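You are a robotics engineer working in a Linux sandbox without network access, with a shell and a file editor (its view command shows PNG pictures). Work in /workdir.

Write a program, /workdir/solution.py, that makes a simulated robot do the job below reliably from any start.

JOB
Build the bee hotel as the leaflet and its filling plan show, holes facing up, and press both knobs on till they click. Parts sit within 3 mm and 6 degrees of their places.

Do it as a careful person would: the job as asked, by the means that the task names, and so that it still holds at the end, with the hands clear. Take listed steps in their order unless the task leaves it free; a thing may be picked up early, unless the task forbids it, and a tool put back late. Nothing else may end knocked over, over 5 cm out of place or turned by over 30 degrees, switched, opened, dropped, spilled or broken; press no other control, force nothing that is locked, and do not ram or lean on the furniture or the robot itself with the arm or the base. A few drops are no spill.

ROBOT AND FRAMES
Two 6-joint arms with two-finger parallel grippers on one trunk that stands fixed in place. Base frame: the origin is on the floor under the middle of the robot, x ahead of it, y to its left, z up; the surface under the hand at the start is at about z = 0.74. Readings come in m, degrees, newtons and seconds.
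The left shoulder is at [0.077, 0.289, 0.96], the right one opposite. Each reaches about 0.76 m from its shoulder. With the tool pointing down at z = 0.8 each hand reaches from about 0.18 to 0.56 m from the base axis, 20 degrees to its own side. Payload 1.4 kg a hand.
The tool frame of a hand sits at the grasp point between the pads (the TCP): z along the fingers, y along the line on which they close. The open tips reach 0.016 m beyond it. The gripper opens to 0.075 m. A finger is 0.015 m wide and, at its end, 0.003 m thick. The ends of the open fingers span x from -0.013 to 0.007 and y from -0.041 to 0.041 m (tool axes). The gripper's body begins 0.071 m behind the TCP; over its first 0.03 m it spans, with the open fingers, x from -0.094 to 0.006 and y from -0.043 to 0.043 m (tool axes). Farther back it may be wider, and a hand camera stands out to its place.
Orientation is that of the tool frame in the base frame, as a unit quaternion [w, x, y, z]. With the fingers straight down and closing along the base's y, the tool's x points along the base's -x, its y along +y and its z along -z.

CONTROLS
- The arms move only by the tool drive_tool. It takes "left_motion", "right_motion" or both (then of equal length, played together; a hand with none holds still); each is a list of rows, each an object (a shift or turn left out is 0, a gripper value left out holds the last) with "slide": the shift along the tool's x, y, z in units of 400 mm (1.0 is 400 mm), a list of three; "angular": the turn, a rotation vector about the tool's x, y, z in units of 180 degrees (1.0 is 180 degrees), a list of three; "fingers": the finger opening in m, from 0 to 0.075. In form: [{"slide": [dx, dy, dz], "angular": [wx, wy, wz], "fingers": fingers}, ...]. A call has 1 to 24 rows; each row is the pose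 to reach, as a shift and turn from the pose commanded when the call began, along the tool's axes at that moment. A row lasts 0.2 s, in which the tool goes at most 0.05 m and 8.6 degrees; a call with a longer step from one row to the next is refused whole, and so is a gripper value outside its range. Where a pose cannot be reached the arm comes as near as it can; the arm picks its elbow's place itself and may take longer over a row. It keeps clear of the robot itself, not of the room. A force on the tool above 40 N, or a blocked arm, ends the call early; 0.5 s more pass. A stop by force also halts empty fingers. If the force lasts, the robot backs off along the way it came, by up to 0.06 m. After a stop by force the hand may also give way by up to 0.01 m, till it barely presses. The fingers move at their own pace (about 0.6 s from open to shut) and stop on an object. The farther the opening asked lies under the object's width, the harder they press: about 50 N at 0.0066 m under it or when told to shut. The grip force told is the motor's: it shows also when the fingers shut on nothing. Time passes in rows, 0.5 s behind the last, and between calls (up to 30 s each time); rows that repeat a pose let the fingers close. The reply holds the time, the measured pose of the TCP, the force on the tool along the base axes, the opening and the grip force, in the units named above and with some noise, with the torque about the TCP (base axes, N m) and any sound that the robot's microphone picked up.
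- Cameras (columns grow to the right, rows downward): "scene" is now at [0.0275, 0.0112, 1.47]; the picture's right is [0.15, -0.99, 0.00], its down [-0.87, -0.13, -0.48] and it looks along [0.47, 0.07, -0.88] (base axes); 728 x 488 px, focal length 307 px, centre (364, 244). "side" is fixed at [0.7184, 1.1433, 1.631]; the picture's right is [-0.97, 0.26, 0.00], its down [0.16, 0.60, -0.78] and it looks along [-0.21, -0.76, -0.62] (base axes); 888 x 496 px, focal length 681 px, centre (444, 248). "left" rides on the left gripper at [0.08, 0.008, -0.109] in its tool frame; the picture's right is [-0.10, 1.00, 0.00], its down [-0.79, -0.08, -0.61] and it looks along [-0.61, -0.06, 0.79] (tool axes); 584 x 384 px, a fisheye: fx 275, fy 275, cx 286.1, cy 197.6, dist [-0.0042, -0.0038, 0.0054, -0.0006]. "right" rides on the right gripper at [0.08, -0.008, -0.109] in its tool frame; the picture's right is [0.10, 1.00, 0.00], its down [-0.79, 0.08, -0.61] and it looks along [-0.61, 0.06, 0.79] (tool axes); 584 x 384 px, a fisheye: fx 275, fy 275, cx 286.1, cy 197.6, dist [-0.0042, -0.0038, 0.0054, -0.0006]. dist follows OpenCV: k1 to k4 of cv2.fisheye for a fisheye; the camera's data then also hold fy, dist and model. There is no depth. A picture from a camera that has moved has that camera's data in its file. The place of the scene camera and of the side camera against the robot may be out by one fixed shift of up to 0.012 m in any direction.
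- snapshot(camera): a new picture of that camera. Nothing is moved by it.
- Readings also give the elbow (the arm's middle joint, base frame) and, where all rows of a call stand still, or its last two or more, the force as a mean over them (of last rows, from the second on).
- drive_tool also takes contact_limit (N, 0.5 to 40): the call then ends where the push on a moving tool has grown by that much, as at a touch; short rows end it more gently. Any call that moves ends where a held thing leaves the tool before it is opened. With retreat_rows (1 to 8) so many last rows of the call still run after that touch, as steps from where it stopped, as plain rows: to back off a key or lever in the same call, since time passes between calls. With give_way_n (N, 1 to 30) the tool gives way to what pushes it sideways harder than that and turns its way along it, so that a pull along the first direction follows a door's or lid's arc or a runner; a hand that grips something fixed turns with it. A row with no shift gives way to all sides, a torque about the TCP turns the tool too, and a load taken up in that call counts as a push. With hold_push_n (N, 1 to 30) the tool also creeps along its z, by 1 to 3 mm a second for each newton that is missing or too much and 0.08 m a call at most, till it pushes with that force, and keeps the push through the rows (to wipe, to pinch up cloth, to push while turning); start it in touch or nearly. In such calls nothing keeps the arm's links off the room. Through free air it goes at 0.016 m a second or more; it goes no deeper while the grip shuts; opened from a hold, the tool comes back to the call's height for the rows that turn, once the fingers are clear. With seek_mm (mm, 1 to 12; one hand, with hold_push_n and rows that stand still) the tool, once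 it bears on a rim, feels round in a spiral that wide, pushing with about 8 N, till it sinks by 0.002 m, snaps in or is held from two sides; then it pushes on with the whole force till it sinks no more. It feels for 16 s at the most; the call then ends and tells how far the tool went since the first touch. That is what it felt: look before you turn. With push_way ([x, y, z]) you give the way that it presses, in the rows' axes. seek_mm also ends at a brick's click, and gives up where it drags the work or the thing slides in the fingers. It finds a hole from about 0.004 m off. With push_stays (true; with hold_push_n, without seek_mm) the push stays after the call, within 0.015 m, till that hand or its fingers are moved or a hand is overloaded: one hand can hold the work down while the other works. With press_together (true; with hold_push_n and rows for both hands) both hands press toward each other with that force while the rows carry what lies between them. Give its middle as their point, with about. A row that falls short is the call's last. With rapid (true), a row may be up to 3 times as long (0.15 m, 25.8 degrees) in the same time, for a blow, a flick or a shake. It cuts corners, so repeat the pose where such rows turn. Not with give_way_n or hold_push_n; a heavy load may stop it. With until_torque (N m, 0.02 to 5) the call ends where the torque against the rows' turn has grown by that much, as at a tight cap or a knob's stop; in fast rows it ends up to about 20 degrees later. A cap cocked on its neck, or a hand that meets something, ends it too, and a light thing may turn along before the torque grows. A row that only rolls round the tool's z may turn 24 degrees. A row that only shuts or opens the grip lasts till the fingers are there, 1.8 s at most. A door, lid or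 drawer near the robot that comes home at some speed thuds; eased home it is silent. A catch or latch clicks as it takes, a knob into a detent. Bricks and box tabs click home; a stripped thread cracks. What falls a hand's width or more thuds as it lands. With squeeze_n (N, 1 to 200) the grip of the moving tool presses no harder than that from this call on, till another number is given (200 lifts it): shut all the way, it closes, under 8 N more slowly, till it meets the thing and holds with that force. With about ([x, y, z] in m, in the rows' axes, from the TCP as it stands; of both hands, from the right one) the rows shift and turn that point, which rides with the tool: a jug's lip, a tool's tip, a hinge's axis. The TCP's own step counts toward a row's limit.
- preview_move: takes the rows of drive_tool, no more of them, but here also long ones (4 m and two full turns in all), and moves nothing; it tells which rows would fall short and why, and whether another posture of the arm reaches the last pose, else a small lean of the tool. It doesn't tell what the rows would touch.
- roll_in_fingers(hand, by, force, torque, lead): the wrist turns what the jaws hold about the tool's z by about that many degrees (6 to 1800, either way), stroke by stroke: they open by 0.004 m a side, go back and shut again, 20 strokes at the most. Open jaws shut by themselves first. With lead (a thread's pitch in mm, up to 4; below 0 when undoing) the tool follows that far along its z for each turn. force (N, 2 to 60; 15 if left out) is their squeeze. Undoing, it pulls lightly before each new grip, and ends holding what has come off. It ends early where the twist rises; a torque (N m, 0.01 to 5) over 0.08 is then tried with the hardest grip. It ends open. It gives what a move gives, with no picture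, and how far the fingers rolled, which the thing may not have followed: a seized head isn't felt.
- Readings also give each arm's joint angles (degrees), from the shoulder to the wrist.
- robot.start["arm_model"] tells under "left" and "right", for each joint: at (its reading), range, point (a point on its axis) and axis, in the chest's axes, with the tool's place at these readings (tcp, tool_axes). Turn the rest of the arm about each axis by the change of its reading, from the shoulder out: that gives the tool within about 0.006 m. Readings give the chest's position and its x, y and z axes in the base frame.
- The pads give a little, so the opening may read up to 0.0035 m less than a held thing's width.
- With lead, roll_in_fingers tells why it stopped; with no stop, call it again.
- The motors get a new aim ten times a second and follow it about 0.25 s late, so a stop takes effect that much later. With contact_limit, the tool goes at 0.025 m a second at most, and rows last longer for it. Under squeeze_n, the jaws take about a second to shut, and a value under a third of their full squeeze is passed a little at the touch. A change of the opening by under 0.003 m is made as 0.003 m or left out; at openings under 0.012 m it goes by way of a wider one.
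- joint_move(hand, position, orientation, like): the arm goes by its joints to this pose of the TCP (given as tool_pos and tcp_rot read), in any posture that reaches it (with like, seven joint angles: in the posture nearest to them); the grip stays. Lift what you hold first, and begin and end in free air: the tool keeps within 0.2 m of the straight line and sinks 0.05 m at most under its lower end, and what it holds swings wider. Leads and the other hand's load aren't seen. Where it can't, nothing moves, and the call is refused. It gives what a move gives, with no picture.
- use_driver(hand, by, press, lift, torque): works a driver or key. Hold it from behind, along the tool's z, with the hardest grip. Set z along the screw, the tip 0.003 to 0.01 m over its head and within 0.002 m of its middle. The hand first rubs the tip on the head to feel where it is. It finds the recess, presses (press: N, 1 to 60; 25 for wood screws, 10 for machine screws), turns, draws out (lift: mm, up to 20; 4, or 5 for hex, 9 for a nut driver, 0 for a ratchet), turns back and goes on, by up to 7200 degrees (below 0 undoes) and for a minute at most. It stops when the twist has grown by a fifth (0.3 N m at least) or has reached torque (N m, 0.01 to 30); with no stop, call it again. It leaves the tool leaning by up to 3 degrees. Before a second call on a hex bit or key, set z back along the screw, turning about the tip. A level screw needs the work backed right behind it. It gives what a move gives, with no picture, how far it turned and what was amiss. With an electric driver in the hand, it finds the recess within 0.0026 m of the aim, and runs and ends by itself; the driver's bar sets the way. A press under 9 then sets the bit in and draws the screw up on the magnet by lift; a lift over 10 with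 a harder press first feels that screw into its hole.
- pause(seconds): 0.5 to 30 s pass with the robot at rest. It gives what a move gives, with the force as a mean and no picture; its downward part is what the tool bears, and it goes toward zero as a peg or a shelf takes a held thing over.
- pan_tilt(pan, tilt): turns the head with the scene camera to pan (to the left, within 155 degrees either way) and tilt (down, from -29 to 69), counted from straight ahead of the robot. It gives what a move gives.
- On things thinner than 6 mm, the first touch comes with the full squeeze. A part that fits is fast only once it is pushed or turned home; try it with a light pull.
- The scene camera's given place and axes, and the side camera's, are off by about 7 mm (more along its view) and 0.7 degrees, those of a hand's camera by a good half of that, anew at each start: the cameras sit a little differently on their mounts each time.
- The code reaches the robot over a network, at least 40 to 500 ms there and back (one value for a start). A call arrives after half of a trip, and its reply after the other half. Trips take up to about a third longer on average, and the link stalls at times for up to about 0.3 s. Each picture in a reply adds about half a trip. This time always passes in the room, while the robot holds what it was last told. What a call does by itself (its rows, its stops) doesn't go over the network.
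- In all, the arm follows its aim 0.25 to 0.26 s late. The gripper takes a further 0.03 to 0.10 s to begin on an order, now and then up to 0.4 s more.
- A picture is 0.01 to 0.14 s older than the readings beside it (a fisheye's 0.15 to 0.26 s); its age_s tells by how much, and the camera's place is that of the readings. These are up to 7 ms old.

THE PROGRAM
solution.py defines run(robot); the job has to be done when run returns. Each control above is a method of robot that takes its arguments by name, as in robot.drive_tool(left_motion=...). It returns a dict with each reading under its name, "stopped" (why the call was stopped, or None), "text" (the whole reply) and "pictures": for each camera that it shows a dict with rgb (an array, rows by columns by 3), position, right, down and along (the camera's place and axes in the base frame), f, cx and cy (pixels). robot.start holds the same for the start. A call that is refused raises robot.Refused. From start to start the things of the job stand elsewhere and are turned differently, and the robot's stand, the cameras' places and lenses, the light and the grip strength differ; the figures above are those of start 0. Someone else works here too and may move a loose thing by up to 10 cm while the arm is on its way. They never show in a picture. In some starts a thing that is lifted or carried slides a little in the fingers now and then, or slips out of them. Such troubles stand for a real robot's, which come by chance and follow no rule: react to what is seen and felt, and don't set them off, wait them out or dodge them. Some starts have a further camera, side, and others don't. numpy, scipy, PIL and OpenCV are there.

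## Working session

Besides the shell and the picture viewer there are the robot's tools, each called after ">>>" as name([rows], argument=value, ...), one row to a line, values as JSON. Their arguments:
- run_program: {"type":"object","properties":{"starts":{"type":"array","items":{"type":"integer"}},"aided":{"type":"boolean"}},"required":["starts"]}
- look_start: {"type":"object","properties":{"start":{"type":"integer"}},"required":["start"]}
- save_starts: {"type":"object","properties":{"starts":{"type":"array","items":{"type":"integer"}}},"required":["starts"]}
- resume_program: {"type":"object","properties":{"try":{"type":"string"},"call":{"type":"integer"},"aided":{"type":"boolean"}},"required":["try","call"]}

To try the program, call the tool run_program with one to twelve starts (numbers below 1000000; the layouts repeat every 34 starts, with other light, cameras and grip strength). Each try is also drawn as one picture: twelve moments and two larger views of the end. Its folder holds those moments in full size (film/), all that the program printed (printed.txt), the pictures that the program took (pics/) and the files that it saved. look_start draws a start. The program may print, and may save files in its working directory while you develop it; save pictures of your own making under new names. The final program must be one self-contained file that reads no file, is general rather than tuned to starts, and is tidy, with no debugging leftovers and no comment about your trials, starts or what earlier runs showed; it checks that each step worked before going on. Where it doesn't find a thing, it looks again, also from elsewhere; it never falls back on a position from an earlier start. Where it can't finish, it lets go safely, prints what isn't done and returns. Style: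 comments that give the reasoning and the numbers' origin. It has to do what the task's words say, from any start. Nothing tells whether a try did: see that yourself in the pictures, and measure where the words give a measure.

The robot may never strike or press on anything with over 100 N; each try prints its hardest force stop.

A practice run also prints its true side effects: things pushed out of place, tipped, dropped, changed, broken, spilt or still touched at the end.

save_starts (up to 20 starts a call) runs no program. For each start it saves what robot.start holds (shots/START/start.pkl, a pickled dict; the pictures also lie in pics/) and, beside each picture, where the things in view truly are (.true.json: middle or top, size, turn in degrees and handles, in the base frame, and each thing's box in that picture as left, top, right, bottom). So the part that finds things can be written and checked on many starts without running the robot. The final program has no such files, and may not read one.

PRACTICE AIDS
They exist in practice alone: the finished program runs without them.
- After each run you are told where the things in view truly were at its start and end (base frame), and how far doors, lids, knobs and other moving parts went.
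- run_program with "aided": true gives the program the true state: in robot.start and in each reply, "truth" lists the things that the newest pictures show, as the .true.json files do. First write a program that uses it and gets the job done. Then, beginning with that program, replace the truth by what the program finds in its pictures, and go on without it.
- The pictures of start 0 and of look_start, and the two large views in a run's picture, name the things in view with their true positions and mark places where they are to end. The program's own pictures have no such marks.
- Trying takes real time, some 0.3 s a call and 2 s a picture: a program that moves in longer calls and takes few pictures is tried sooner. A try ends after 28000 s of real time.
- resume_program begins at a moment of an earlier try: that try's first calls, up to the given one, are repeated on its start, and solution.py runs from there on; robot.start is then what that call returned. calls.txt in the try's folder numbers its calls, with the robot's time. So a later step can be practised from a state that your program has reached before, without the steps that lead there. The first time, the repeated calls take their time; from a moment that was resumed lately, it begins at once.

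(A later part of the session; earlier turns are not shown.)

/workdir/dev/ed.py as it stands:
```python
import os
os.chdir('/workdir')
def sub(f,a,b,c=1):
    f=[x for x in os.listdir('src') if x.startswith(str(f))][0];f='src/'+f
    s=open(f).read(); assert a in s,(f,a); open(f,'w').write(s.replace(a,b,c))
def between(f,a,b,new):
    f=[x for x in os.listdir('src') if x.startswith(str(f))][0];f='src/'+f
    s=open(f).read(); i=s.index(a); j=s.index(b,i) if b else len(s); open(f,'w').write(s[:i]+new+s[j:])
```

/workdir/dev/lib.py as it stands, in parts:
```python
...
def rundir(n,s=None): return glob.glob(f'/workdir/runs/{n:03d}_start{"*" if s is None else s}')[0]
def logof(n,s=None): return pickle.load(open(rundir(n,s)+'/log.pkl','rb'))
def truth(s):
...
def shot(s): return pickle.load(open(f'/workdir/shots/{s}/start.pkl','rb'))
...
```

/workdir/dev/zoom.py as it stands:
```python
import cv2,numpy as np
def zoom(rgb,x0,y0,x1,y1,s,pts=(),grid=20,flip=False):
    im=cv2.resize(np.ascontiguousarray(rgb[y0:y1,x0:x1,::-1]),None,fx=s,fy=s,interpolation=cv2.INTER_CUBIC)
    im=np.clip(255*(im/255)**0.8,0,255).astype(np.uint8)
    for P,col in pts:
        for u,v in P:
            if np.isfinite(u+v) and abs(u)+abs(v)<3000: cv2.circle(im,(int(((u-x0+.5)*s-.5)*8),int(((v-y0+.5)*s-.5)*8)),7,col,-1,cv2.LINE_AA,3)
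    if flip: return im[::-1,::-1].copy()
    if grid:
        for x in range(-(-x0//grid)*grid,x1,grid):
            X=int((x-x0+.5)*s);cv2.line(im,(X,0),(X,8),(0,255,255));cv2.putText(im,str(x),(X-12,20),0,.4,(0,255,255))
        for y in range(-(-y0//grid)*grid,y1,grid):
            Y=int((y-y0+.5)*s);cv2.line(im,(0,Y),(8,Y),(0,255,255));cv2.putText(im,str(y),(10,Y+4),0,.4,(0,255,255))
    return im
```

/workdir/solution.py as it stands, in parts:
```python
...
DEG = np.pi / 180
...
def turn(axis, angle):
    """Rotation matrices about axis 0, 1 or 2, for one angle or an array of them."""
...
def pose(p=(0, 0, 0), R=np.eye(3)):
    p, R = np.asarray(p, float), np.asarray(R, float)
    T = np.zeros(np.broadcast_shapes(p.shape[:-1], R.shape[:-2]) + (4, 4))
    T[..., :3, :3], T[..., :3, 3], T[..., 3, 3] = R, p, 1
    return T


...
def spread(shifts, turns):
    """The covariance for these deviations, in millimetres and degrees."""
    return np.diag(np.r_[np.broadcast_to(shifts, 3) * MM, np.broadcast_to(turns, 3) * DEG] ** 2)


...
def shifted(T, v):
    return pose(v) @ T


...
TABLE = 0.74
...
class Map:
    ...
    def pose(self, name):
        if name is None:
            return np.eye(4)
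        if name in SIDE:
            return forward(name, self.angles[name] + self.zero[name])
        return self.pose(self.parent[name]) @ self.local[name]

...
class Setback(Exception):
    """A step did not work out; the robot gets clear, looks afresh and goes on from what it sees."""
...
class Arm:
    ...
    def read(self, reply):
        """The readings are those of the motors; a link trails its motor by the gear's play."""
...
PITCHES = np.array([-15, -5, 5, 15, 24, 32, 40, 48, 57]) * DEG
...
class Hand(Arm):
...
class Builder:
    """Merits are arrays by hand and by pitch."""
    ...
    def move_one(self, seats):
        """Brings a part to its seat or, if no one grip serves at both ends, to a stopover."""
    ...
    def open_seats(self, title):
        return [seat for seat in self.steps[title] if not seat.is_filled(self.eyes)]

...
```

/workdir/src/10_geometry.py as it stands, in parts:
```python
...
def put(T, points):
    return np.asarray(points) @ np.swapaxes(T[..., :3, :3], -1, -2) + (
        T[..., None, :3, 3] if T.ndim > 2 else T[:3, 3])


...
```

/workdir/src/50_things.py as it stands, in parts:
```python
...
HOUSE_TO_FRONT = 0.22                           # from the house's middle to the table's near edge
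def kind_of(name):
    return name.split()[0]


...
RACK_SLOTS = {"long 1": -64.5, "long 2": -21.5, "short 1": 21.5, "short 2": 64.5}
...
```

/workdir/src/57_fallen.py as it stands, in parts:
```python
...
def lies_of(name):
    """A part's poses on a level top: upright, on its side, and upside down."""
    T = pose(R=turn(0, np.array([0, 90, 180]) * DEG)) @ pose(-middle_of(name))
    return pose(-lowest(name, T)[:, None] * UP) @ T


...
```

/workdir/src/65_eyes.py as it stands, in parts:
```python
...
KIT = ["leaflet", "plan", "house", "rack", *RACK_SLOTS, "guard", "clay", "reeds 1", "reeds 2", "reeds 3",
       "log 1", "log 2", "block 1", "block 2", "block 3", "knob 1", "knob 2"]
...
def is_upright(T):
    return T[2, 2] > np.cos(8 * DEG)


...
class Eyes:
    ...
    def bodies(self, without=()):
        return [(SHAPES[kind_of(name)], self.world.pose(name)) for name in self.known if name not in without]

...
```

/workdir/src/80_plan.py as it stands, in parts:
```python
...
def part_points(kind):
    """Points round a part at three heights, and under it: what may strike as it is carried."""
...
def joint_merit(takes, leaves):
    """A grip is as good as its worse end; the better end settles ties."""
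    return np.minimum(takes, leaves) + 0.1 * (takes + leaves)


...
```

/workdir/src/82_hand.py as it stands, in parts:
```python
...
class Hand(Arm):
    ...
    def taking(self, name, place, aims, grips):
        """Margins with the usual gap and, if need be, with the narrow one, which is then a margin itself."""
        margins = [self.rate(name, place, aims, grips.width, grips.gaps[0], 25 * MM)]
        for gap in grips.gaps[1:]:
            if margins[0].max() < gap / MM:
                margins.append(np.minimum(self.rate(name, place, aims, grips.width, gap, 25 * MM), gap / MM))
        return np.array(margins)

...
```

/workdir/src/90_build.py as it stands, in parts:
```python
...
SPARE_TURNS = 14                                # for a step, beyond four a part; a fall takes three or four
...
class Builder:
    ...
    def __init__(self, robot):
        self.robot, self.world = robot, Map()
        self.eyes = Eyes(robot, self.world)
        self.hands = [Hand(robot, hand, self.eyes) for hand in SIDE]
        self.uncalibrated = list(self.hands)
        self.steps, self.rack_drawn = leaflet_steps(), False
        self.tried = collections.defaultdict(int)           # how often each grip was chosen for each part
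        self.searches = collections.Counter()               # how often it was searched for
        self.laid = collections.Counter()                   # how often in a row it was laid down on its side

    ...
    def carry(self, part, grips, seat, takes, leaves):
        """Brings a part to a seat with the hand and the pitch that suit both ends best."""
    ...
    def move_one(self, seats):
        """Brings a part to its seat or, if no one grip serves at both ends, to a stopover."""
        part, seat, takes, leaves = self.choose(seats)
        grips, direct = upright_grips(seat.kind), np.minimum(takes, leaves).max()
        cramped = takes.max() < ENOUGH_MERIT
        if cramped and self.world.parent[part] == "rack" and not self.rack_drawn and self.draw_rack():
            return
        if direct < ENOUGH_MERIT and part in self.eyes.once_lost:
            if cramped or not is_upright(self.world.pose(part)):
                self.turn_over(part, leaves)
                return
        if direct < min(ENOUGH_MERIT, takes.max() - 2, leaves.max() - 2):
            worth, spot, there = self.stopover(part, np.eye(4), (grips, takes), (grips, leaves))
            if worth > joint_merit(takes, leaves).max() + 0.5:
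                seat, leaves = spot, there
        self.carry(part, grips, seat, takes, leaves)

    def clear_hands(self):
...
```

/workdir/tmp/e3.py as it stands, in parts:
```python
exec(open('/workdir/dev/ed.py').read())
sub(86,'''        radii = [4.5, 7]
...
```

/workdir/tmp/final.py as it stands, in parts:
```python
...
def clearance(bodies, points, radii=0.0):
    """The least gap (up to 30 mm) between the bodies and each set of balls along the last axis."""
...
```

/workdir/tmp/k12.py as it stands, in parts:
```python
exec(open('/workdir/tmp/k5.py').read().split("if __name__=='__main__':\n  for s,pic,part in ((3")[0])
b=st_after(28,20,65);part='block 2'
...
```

```bash
cd /workdir && sed -n 876,945p solution.py && cat > dev/x_loop.py <<'EOF'
# the planner alone, on a map made from the true places; a carry is taken as done
exec(open('/workdir/dev/lib.py').read())
DBG={}
def note(*a,**k): pass
def note_state(*a): pass
def note_fit(*a): pass
class R:
    start=shot(0) if os.path.exists('/workdir/shots/0') else None
    class Refused(Exception): pass
def scene():
    b=Builder(R());w,e=b.world,b.eyes
    def add(n,x,y,yaw=0,parent=None,T=None):
        w.add(n,parent,pose([x,y,TABLE],turn(2,yaw*DEG)) if T is None else T,spread(1,1));e.known.append(n)
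    add('house',0.46,-0.1);e.front=0.24
    add('leaflet',0.66,-0.1);add('plan',0.68,-0.45);add('rack',0.381,-0.394,-97)
    S=b.steps
    for n,s in zip(('long 1','long 2','short 1','short 2'),S['long dividers']+S['short dividers']): add(n,0,0,parent='house',T=s.pose)
    for n,s in zip(('block 2','clay','block 3'),S['clay and drilled blocks'][1:]): add(n,0,0,parent='house',T=s.pose)
    for n,x,y in (('reeds 1',.543,-.531),('reeds 2',.619,-.441),('reeds 3',.442,-.573),('log 1',.521,.32),('log 2',.316,-.238),('knob 1',.446,.365),('knob 2',.697,.137)): add(n,x,y)
    add('guard',.368,.184,-85);add('block 1',.729,.263,31)
    return b
b=scene();events=[]
class Insertion:
    def __init__(s,hand,seat): s.hand,s.seat=hand,seat
    def carry_out(s):
        b.world.add('block 1',s.seat.holder,s.seat.pose,spread(1,1))
        print('   set down by',s.hand.hand,'at',s.seat.holder or s.seat.pose[:2,3].round(3))
def grasp(self,part,grips,pitch):
    events.append(self.hand);print('grasp',self.hand,round(PITCHES[pitch]/DEG))
    if self.hand=='right' and events.count('right')==1:
        b.eyes.once_lost[part]=b.world.pose(part)
        b.world.add(part,None,shifted(b.world.pose(part),[0,0.09,0]),spread(1,1));raise Setback('moved by someone')
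Hand.grasp=grasp;Hand.rise=lambda s:None
t='clay and drilled blocks'
for k in range(8):
    if not b.open_seats(t): print('DONE');break
    try: b.move_one(b.open_seats(t))
    except Setback as e: print('   setback',e)
EOF
python3 dev/x_loop.py
```

```text
class Map:
    """A tree of poses.  Its roots are the base frame (None) and the two hands."""

    def __init__(self):
        self.parent, self.local, self.slot = {}, {}, {}
        self.cov = np.zeros((0, 0))
        self.angles, self.zero = {}, {}
        for hand in SIDE:
            self.angles[hand], self.zero[hand] = np.zeros(6), np.zeros(6)
            self.allot(hand, np.diag(ZERO_DOUBT ** 2))

    def allot(self, name, doubt):
        if name not in self.slot:
            self.slot[name] = slice(len(self.cov), len(self.cov) + 6)
            self.cov = np.pad(self.cov, (0, 6))
        slot = self.slot[name]
        self.cov[slot] = self.cov[:, slot] = 0
        self.cov[slot, slot] = doubt

    def add(self, name, parent, T, doubt):
        """Enters a pose in its parent's frame, forgetting whatever was known of it."""
        self.parent[name], self.local[name] = parent, T
        self.allot(name, doubt)

    def loosen(self, name, doubt):
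        self.cov[self.slot[name], self.slot[name]] += doubt

    def arm_moved(self, hand, angles):
        """The gears' play takes a new seat whenever a joint stirs, and flex grows with the way."""
        way = abs(angles - self.angles[hand])
        self.loosen(hand, np.diag((0.08 * DEG) ** 2 * (np.minimum(way / (0.5 * DEG), 1) + way / (25 * DEG))))
        self.angles[hand] = angles

    def pose(self, name):
        if name is None:
            return np.eye(4)
        if name in SIDE:
            return forward(name, self.angles[name] + self.zero[name])
        return self.pose(self.parent[name]) @ self.local[name]

    def sway(self, name):
        """How the errors of all entries move this one, in the base frame."""
        sway = np.zeros((6, len(self.cov)))
        while name is not None and name not in SIDE:
            sway[:, self.slot[name]] = adjoint(self.pose(name))
            name = self.parent[name]
        if name is not None:
            sway[:, self.slot[name]] = joint_motions(name, self.angles[name] + self.zero[name])
        return sway

    def between(self, origin, name):
        """A pose as seen from the origin, and how the errors move it along its own axes."""
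        T = self.pose(name)
        return inv(self.pose(origin)) @ T, adjoint(inv(T)) @ (self.sway(name) - self.sway(origin))

    def expect(self, origin, name):
        T, sway = self.between(origin, name)
        return T, sway @ self.cov @ sway.T

    def expect_at(self, origin, T):
        """The same for a pose that is given in the base frame."""
        sway = adjoint(inv(T)) @ self.sway(origin)
        return inv(self.pose(origin)) @ T, sway @ self.cov @ sway.T

    def hang(self, name, parent):
        """Gives an entry a new parent, as when it is gripped or let go, without moving it."""
        T, sway = self.between(parent, name)
        change = np.eye(len(self.cov))
        change[self.slot[name]] = sway
        self.parent[name], self.local[name], self.cov = parent, T, change @ self.cov @ change.T
grasp left 57
   set down by left at [0.565 0.075]
grasp right 48
   setback moved by someone
grasp left 24
   set down by left at [0.565 0.075]
grasp left 32
   set down by left at [0.565 0.075]
grasp left 40
   set down by left at [0.565 0.075]
grasp left 48
   set down by left at [0.565 0.075]
grasp left 24
   set down by left at [0.565 0.075]
grasp left 32
   set down by left at [0.565 0.075]
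```

```bash
cd /workdir && python3 - <<'EOF'
exec(open('dev/ed.py').read())
sub(90,'''            if worth > joint_merit(takes, leaves).max() + 0.5:
                seat, leaves = spot, there
        self.carry(part, grips, seat, takes, leaves)
''','''            # Each further stopover has to promise more, lest the part be moved about for ever.
            if worth > joint_merit(takes, leaves).max() + 0.5 + 2 * self.stopovers[part]:
                self.carry(part, grips, spot, takes, there)
                self.stopovers[part] += 1
                del self.tried[part, grips]                 # what failed at the old place says nothing of the new
                return
        self.carry(part, grips, seat, takes, leaves)
''')
sub(90,'''        self.laid = collections.Counter() ''','''        self.stopovers = collections.Counter()              # how often it was set down for another grip
        self.laid = collections.Counter() ''')
EOF
python3 dev/x_loop.py; grep -n "tried\|stopovers" src/*.py
```

```text
grasp left 57
   set down by left at [0.565 0.075]
grasp right 48
   setback moved by someone
grasp left 24
   set down by left at [0.565 0.075]
grasp right 48
   set down by right at house
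DONE
src/65_eyes.py:38:    """A square seen askew fits badly in many ways, so a doubtful yaw is tried in three steps."""
src/65_eyes.py:225:        """Little shows of a part in the house, so it is only tried in the seats and where it was last.
src/90_build.py:37:        self.tried = collections.defaultdict(int)           # how often each grip was chosen for each part
src/90_build.py:39:        self.stopovers = collections.Counter()              # how often it was set down for another grip
src/90_build.py:105:        """Where the part is now, a grip that was tried before counts for less."""
src/90_build.py:107:            return self.take_merits(part, grips, self.world.pose(part)) - 2 * self.tried[part, grips]
src/90_build.py:183:        self.tried[board, upright_grips(kind_of(board))] += merits[board] == merits[board].max()
src/90_build.py:205:        self.tried[part, grips] += merits == merits.max()
src/90_build.py:265:            if worth > joint_merit(takes, leaves).max() + 0.5 + 2 * self.stopovers[part]:
src/90_build.py:267:                self.stopovers[part] += 1
src/90_build.py:268:                del self.tried[part, grips]                 # what failed at the old place says nothing of the new
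```

```bash
cd /workdir && nproc && cat > dev/x_plan.py <<'EOF'
# the planner alone on recorded maps, with random disturbances; reports steps that use many turns
import os;os.environ['OMP_NUM_THREADS']=os.environ['OPENBLAS_NUM_THREADS']='1'
exec(open('/workdir/dev/lib.py').read())
import multiprocessing as mp
DBG={}
def note(*a,**k): pass
def note_state(*a): pass
def note_fit(*a): pass
class R:
    start=shot(0)
    class Refused(Exception): pass
if not os.path.exists('/tmp/maps.pkl'):
    maps={}
    for d in sorted(glob.glob('/workdir/runs/02[1-7]_start*')+glob.glob('/workdir/runs/032_start*'),reverse=True):
        lay=int(d.split('start')[1])%34
        if lay in maps or not os.path.exists(d+'/log.pkl'): continue
        N=[e for e in pickle.load(open(d+'/log.pkl','rb')) if e['name']=='note']
        i=next((i for i,e in enumerate(N) if e['tag_']=='choose'),None)
        st=[e['kw'] for e in N[:i] if e['tag_']=='state'][-1]
        if set(KIT)<=set(st['_known']) and all(st['_w']['parent'][k]=='rack' for k in RACK_SLOTS): maps[lay]=st
    pickle.dump(maps,open('/tmp/maps.pkl','wb'))
maps=pickle.load(open('/tmp/maps.pkl','rb'))
def trial(job):
    lay,seed=job;rnd=np.random.default_rng(1000*seed+lay);st=maps[lay];log=[]
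    b=Builder(R());w,e=b.world,b.eyes
    for n in KIT: w.add(n,st['_w']['parent'][n],st['_w']['local'][n],spread(1,1));e.known.append(n)
    w.zero=dict(st['_w']['zero']);e.front=w.pose('house')[0,3]-HOUSE_TO_FRONT
    def drop(part,at,radius,lie):
        for _ in range(60):
            a=rnd.uniform(0,2*np.pi);r=radius*np.sqrt(rnd.uniform(0.1,1))
            T=pose([at[0]+r*np.cos(a),at[1]+r*np.sin(a),TABLE],turn(2,rnd.uniform(-np.pi,np.pi)))@lie
            P=put(T,part_points(kind_of(part)))*[1,1,0]+[0,0,TABLE+0.004]
            if clearance(e.bodies([part,'robot']),P)>0.015 and P[:,0].min()>e.front+0.03 and T[0,3]<0.72:
                e.once_lost[part]=w.pose(part);w.add(part,None,T,spread(1,1));return True
    budget={}
    def grasp(self,part,grips,pitch):
        log.append(f'{part}:{self.hand[0]}{pitch}');b.part=part;u=rnd.uniform();T=w.pose(part)
        if self.taking(part,T,grips.aims[pitch],grips).max()<self.least_margin: log.append('NOROOM');raise Setback('no room')
        if budget.get(part,0)>=2: return
        if u<0.15 and not w.parent[part] and is_upright(T) and drop(part,T[:3,3],0.1,np.eye(4)): what='moved'
        elif 0.15<u<0.25 and drop(part,T[:3,3],0.06,lies_of(part)[int(kind_of(part)!='guard' and rnd.uniform()<0.5)]): what='slip'
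        elif 0.25<u<0.32: e.once_lost[part]=T;what='miss'
        else: return
        budget[part]=budget.get(part,0)+1;log.append(what.upper());raise Setback(what)
    class Ins:
        def __init__(s,hand,seat): s.seat=seat
        def carry_out(s):
            T=s.seat.pose
            if not s.seat.holder: T=T@pose(np.r_[rnd.normal(0,0.002,2),0],turn(2,rnd.normal(0,2*DEG)))
            w.add(b.part,s.seat.holder,T@s.seat.lie,spread(1,1));log.append('>'+(s.seat.holder or str(T[:2,3].round(2))+('' if is_upright(s.seat.lie) else 'L')))
    def draw():
        r=w.pose('rack');w.add('rack',None,shifted(r,0.03*r[:3,1]*np.sign(r[0,1])),spread(1,1));b.rack_drawn=True;log.append('DRAW');return True
    globals()['Insertion']=Ins;Hand.grasp=grasp;Hand.rise=lambda s:None;b.draw_rack=draw
    out=[]
    for t,seats in b.steps.items():
        log.clear();k=0
        while b.open_seats(t) and k<SPARE_TURNS+4*len(seats):
            k+=1
            try: b.move_one(b.open_seats(t))
            except Setback as x:
                if str(x).startswith('there'): log.append('UNFIT')
        n=sum(x in('MOVED','SLIP','MISS') for x in log)
        out.append((lay,seed,t,k,len(seats),n,bool(b.open_seats(t)),' '.join(log)))
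        if b.open_seats(t): break
    return out
if __name__=='__main__':
    print(len(maps),'layouts',flush=True);t0=time.time();A=[]
    with mp.Pool(int(sys.argv[3])) as p:
        for out in p.imap_unordered(trial,[(l,s) for s in range(int(sys.argv[1]),int(sys.argv[2])) for l in maps]):
            A+=out
            for o in out:
                if o[6] or o[3]>o[4]+2*o[5]+4: print(o,flush=True)
    print(len(A),'steps',sum(o[5] for o in A),'disturbances',sum(o[6] for o in A),'failed',round(time.time()-t0),'s')
EOF
timeout 560 python3 dev/x_plan.py 0 2 $(nproc) 2>&1 | cut -c1-900
```

```text
2
34 layouts
(14, 0, 'clay and drilled blocks', 30, 4, 0, True, 'block 2:l3 >house block 3:r3 >house clay:l4 >house UNFIT')
```

```bash
cd /workdir && python3 - <<'EOF'
s=open('dev/x_plan.py').read()
s=s.replace("""                if str(x).startswith('there'): log.append('UNFIT')
""","""                if str(x).startswith('there'): log.append('UNFIT')
                e.known+=[n for n in KIT if n not in e.known]
""").replace("            A+=out\n","            A+=out;print('.',end='',flush=True)\n")
open('dev/x_plan.py','w').write(s)
EOF
nohup python3 dev/x_plan.py 0 4 2 > /tmp/plan.txt 2>&1 &
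sleep 570; cut -c1-900 /tmp/plan.txt
```

```text
34 layouts
.............................................
```

```bash
cd /workdir && python3 dev/final.py && diff runs/033_start193/solution.py solution.py
```

```text
2281 lines
unused: ['run', '_']
undefined: set()
1994a1995
>         self.stopovers = collections.Counter()              # how often it was set down for another grip
2217,2218c2218,2223
<             if worth > joint_merit(takes, leaves).max() + 0.5:
<                 seat, leaves = spot, there
---
>             # Each further stopover has to promise more, lest the part be moved about for ever.
>             if worth > joint_merit(takes, leaves).max() + 0.5 + 2 * self.stopovers[part]:
>                 self.carry(part, grips, spot, takes, there)
>                 self.stopovers[part] += 1
>                 del self.tried[part, grips]                 # what failed at the old place says nothing of the new
>                 return
```

>>> run_program(starts=[193,227])

```text
start 193: the program ran to its end; ended at 1456 s after 513 calls; force stops 0; side effects: none; picture: runs/034_start193/film.png
truly, at the start (base frame, m): long divider middle [0.317, -0.386, 0.776], turned -97.0 degrees; short divider middle [0.403, -0.397, 0.776], turned -97.0 degrees; long divider middle [0.36, -0.391, 0.776], turned -97.0 degrees; short divider middle [0.445, -0.402, 0.776], turned -97.0 degrees; drilled block middle [0.51, -0.407, 0.782], turned -90.0 degrees; clay block middle [0.605, 0.205, 0.782], turned 11.0 degrees; drilled block middle [0.432, -0.258, 0.782], turned -99.0 degrees; reed bundle middle [0.543, -0.531, 0.782], turned 127.0 degrees; drilled log middle [0.316, -0.238, 0.783], turned 138.0 degrees; reed bundle middle [0.619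, -0.441, 0.782], turned 20.0 degrees; drilled log middle [0.521, 0.32, 0.783], turned -4.0 degrees; reed bundle middle [0.442, -0.573, 0.782], turned -119.0 degrees; drilled block middle [0.729, 0.263, 0.782], turned 31.0 degrees; bird guard middle [0.368, 0.184, 0.754], turned -85.0 degrees; red knob middle [0.446, 0.365, 0.751], turned -92.0 degrees; red knob middle [0.697, 0.137, 0.751], turned 14.0 degrees
truly, at the end (base frame, m): long divider middle [0.489, -0.099, 0.778], turned 90.0 degrees; short divider middle [0.46, -0.07, 0.778], turned -1.0 degrees; long divider middle [0.431, -0.099, 0.778], turned 90.0 degrees; short divider middle [0.46, -0.129, 0.778], turned 180.0 degrees; drilled block middle [0.402, -0.158, 0.79], turned 0.0 degrees; clay block middle [0.402, -0.098, 0.79], turned -90.0 degrees; drilled block middle [0.519, -0.157, 0.79], turned -180.0 degrees; reed bundle middle [0.46, -0.041, 0.79], turned 173.0 degrees; drilled log middle [0.46, -0.101, 0.79], turned 71.0 degrees; reed bundle middle [0.461, -0.158, 0.79], turned 26.0 degrees; drilled log middle [0.516, -0.041, 0.791], turned -52.0 degrees; reed bundle middle [0.518, -0.099, 0.79], turned 25.0 degrees; drilled block middle [0.402, -0.041, 0.79], turned -90.0 degrees; bird guard middle [0.46, -0.101, 0.859], turned -90.0 degrees; red knob middle [0.46, 0.006, 0.869], turned -178.0 degrees; red knob middle [0.46, -0.206, 0.869], turned 2.0 degrees
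The bee hotel is built and both knobs have clicked.

start 227: the program ran to its end; ended at 1417 s after 511 calls; force stops 0; side effects: none; picture: runs/034_start227/film.png
truly, at the start (base frame, m): long divider middle [0.317, -0.386, 0.776], turned -97.0 degrees; short divider middle [0.403, -0.397, 0.776], turned -97.0 degrees; long divider middle [0.36, -0.391, 0.776], turned -97.0 degrees; short divider middle [0.445, -0.402, 0.776], turned -97.0 degrees; drilled block middle [0.51, -0.407, 0.782], turned -90.0 degrees; clay block middle [0.605, 0.205, 0.782], turned 11.0 degrees; drilled block middle [0.432, -0.258, 0.782], turned -99.0 degrees; reed bundle middle [0.543, -0.531, 0.782], turned 127.0 degrees; drilled log middle [0.316, -0.238, 0.783], turned 138.0 degrees; reed bundle middle [0.619, -0.441, 0.782], turned 20.0 degrees; drilled log middle [0.521, 0.32, 0.783], turned -4.0 degrees; reed bundle middle [0.442, -0.573, 0.782], turned -119.0 degrees; drilled block middle [0.729, 0.263, 0.782], turned 31.0 degrees; bird guard middle [0.368, 0.184, 0.754], turned -85.0 degrees; red knob middle [0.446, 0.365, 0.751], turned -92.0 degrees; red knob middle [0.697, 0.137, 0.751], turned 14.0 degrees
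truly, at the end (base frame, m): long divider middle [0.489, -0.1, 0.778], turned 90.0 degrees; short divider middle [0.461, -0.071, 0.778], turned -1.0 degrees; long divider middle [0.431, -0.099, 0.778], turned 90.0 degrees; short divider middle [0.461, -0.129, 0.778], turned 179.0 degrees; drilled block middle [0.403, -0.159, 0.79], turned 0.0 degrees; clay block middle [0.403, -0.099, 0.79], turned -90.0 degrees; drilled block middle [0.518, -0.159, 0.79], turned 180.0 degrees; reed bundle middle [0.518, -0.101, 0.79], turned -113.0 degrees; drilled log middle [0.459, -0.101, 0.79], turned 71.0 degrees; reed bundle middle [0.46, -0.159, 0.79], turned 41.0 degrees; drilled log middle [0.518, -0.041, 0.791], turned -97.0 degrees; reed bundle middle [0.461, -0.041, 0.79], turned -20.0 degrees; drilled block middle [0.403, -0.042, 0.79], turned -90.0 degrees; bird guard middle [0.459, -0.1, 0.859], turned -90.0 degrees; red knob middle [0.46, 0.006, 0.869], turned -134.0 degrees; red knob middle [0.46, -0.206, 0.869], turned -162.0 degrees
The bee hotel is built and both knobs have clicked.
```

```bash
cut -c1-900 /tmp/plan.txt
```

```text
34 layouts
........................................................................................................
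```

```bash
for i in $(seq 56); do grep -q "disturbances" /tmp/plan.txt && break; sleep 10; done; cut -c1-900 /tmp/plan.txt
```

```text
34 layouts
........................................................................................................................................952 steps 752 disturbances 0 failed 2224 s
```

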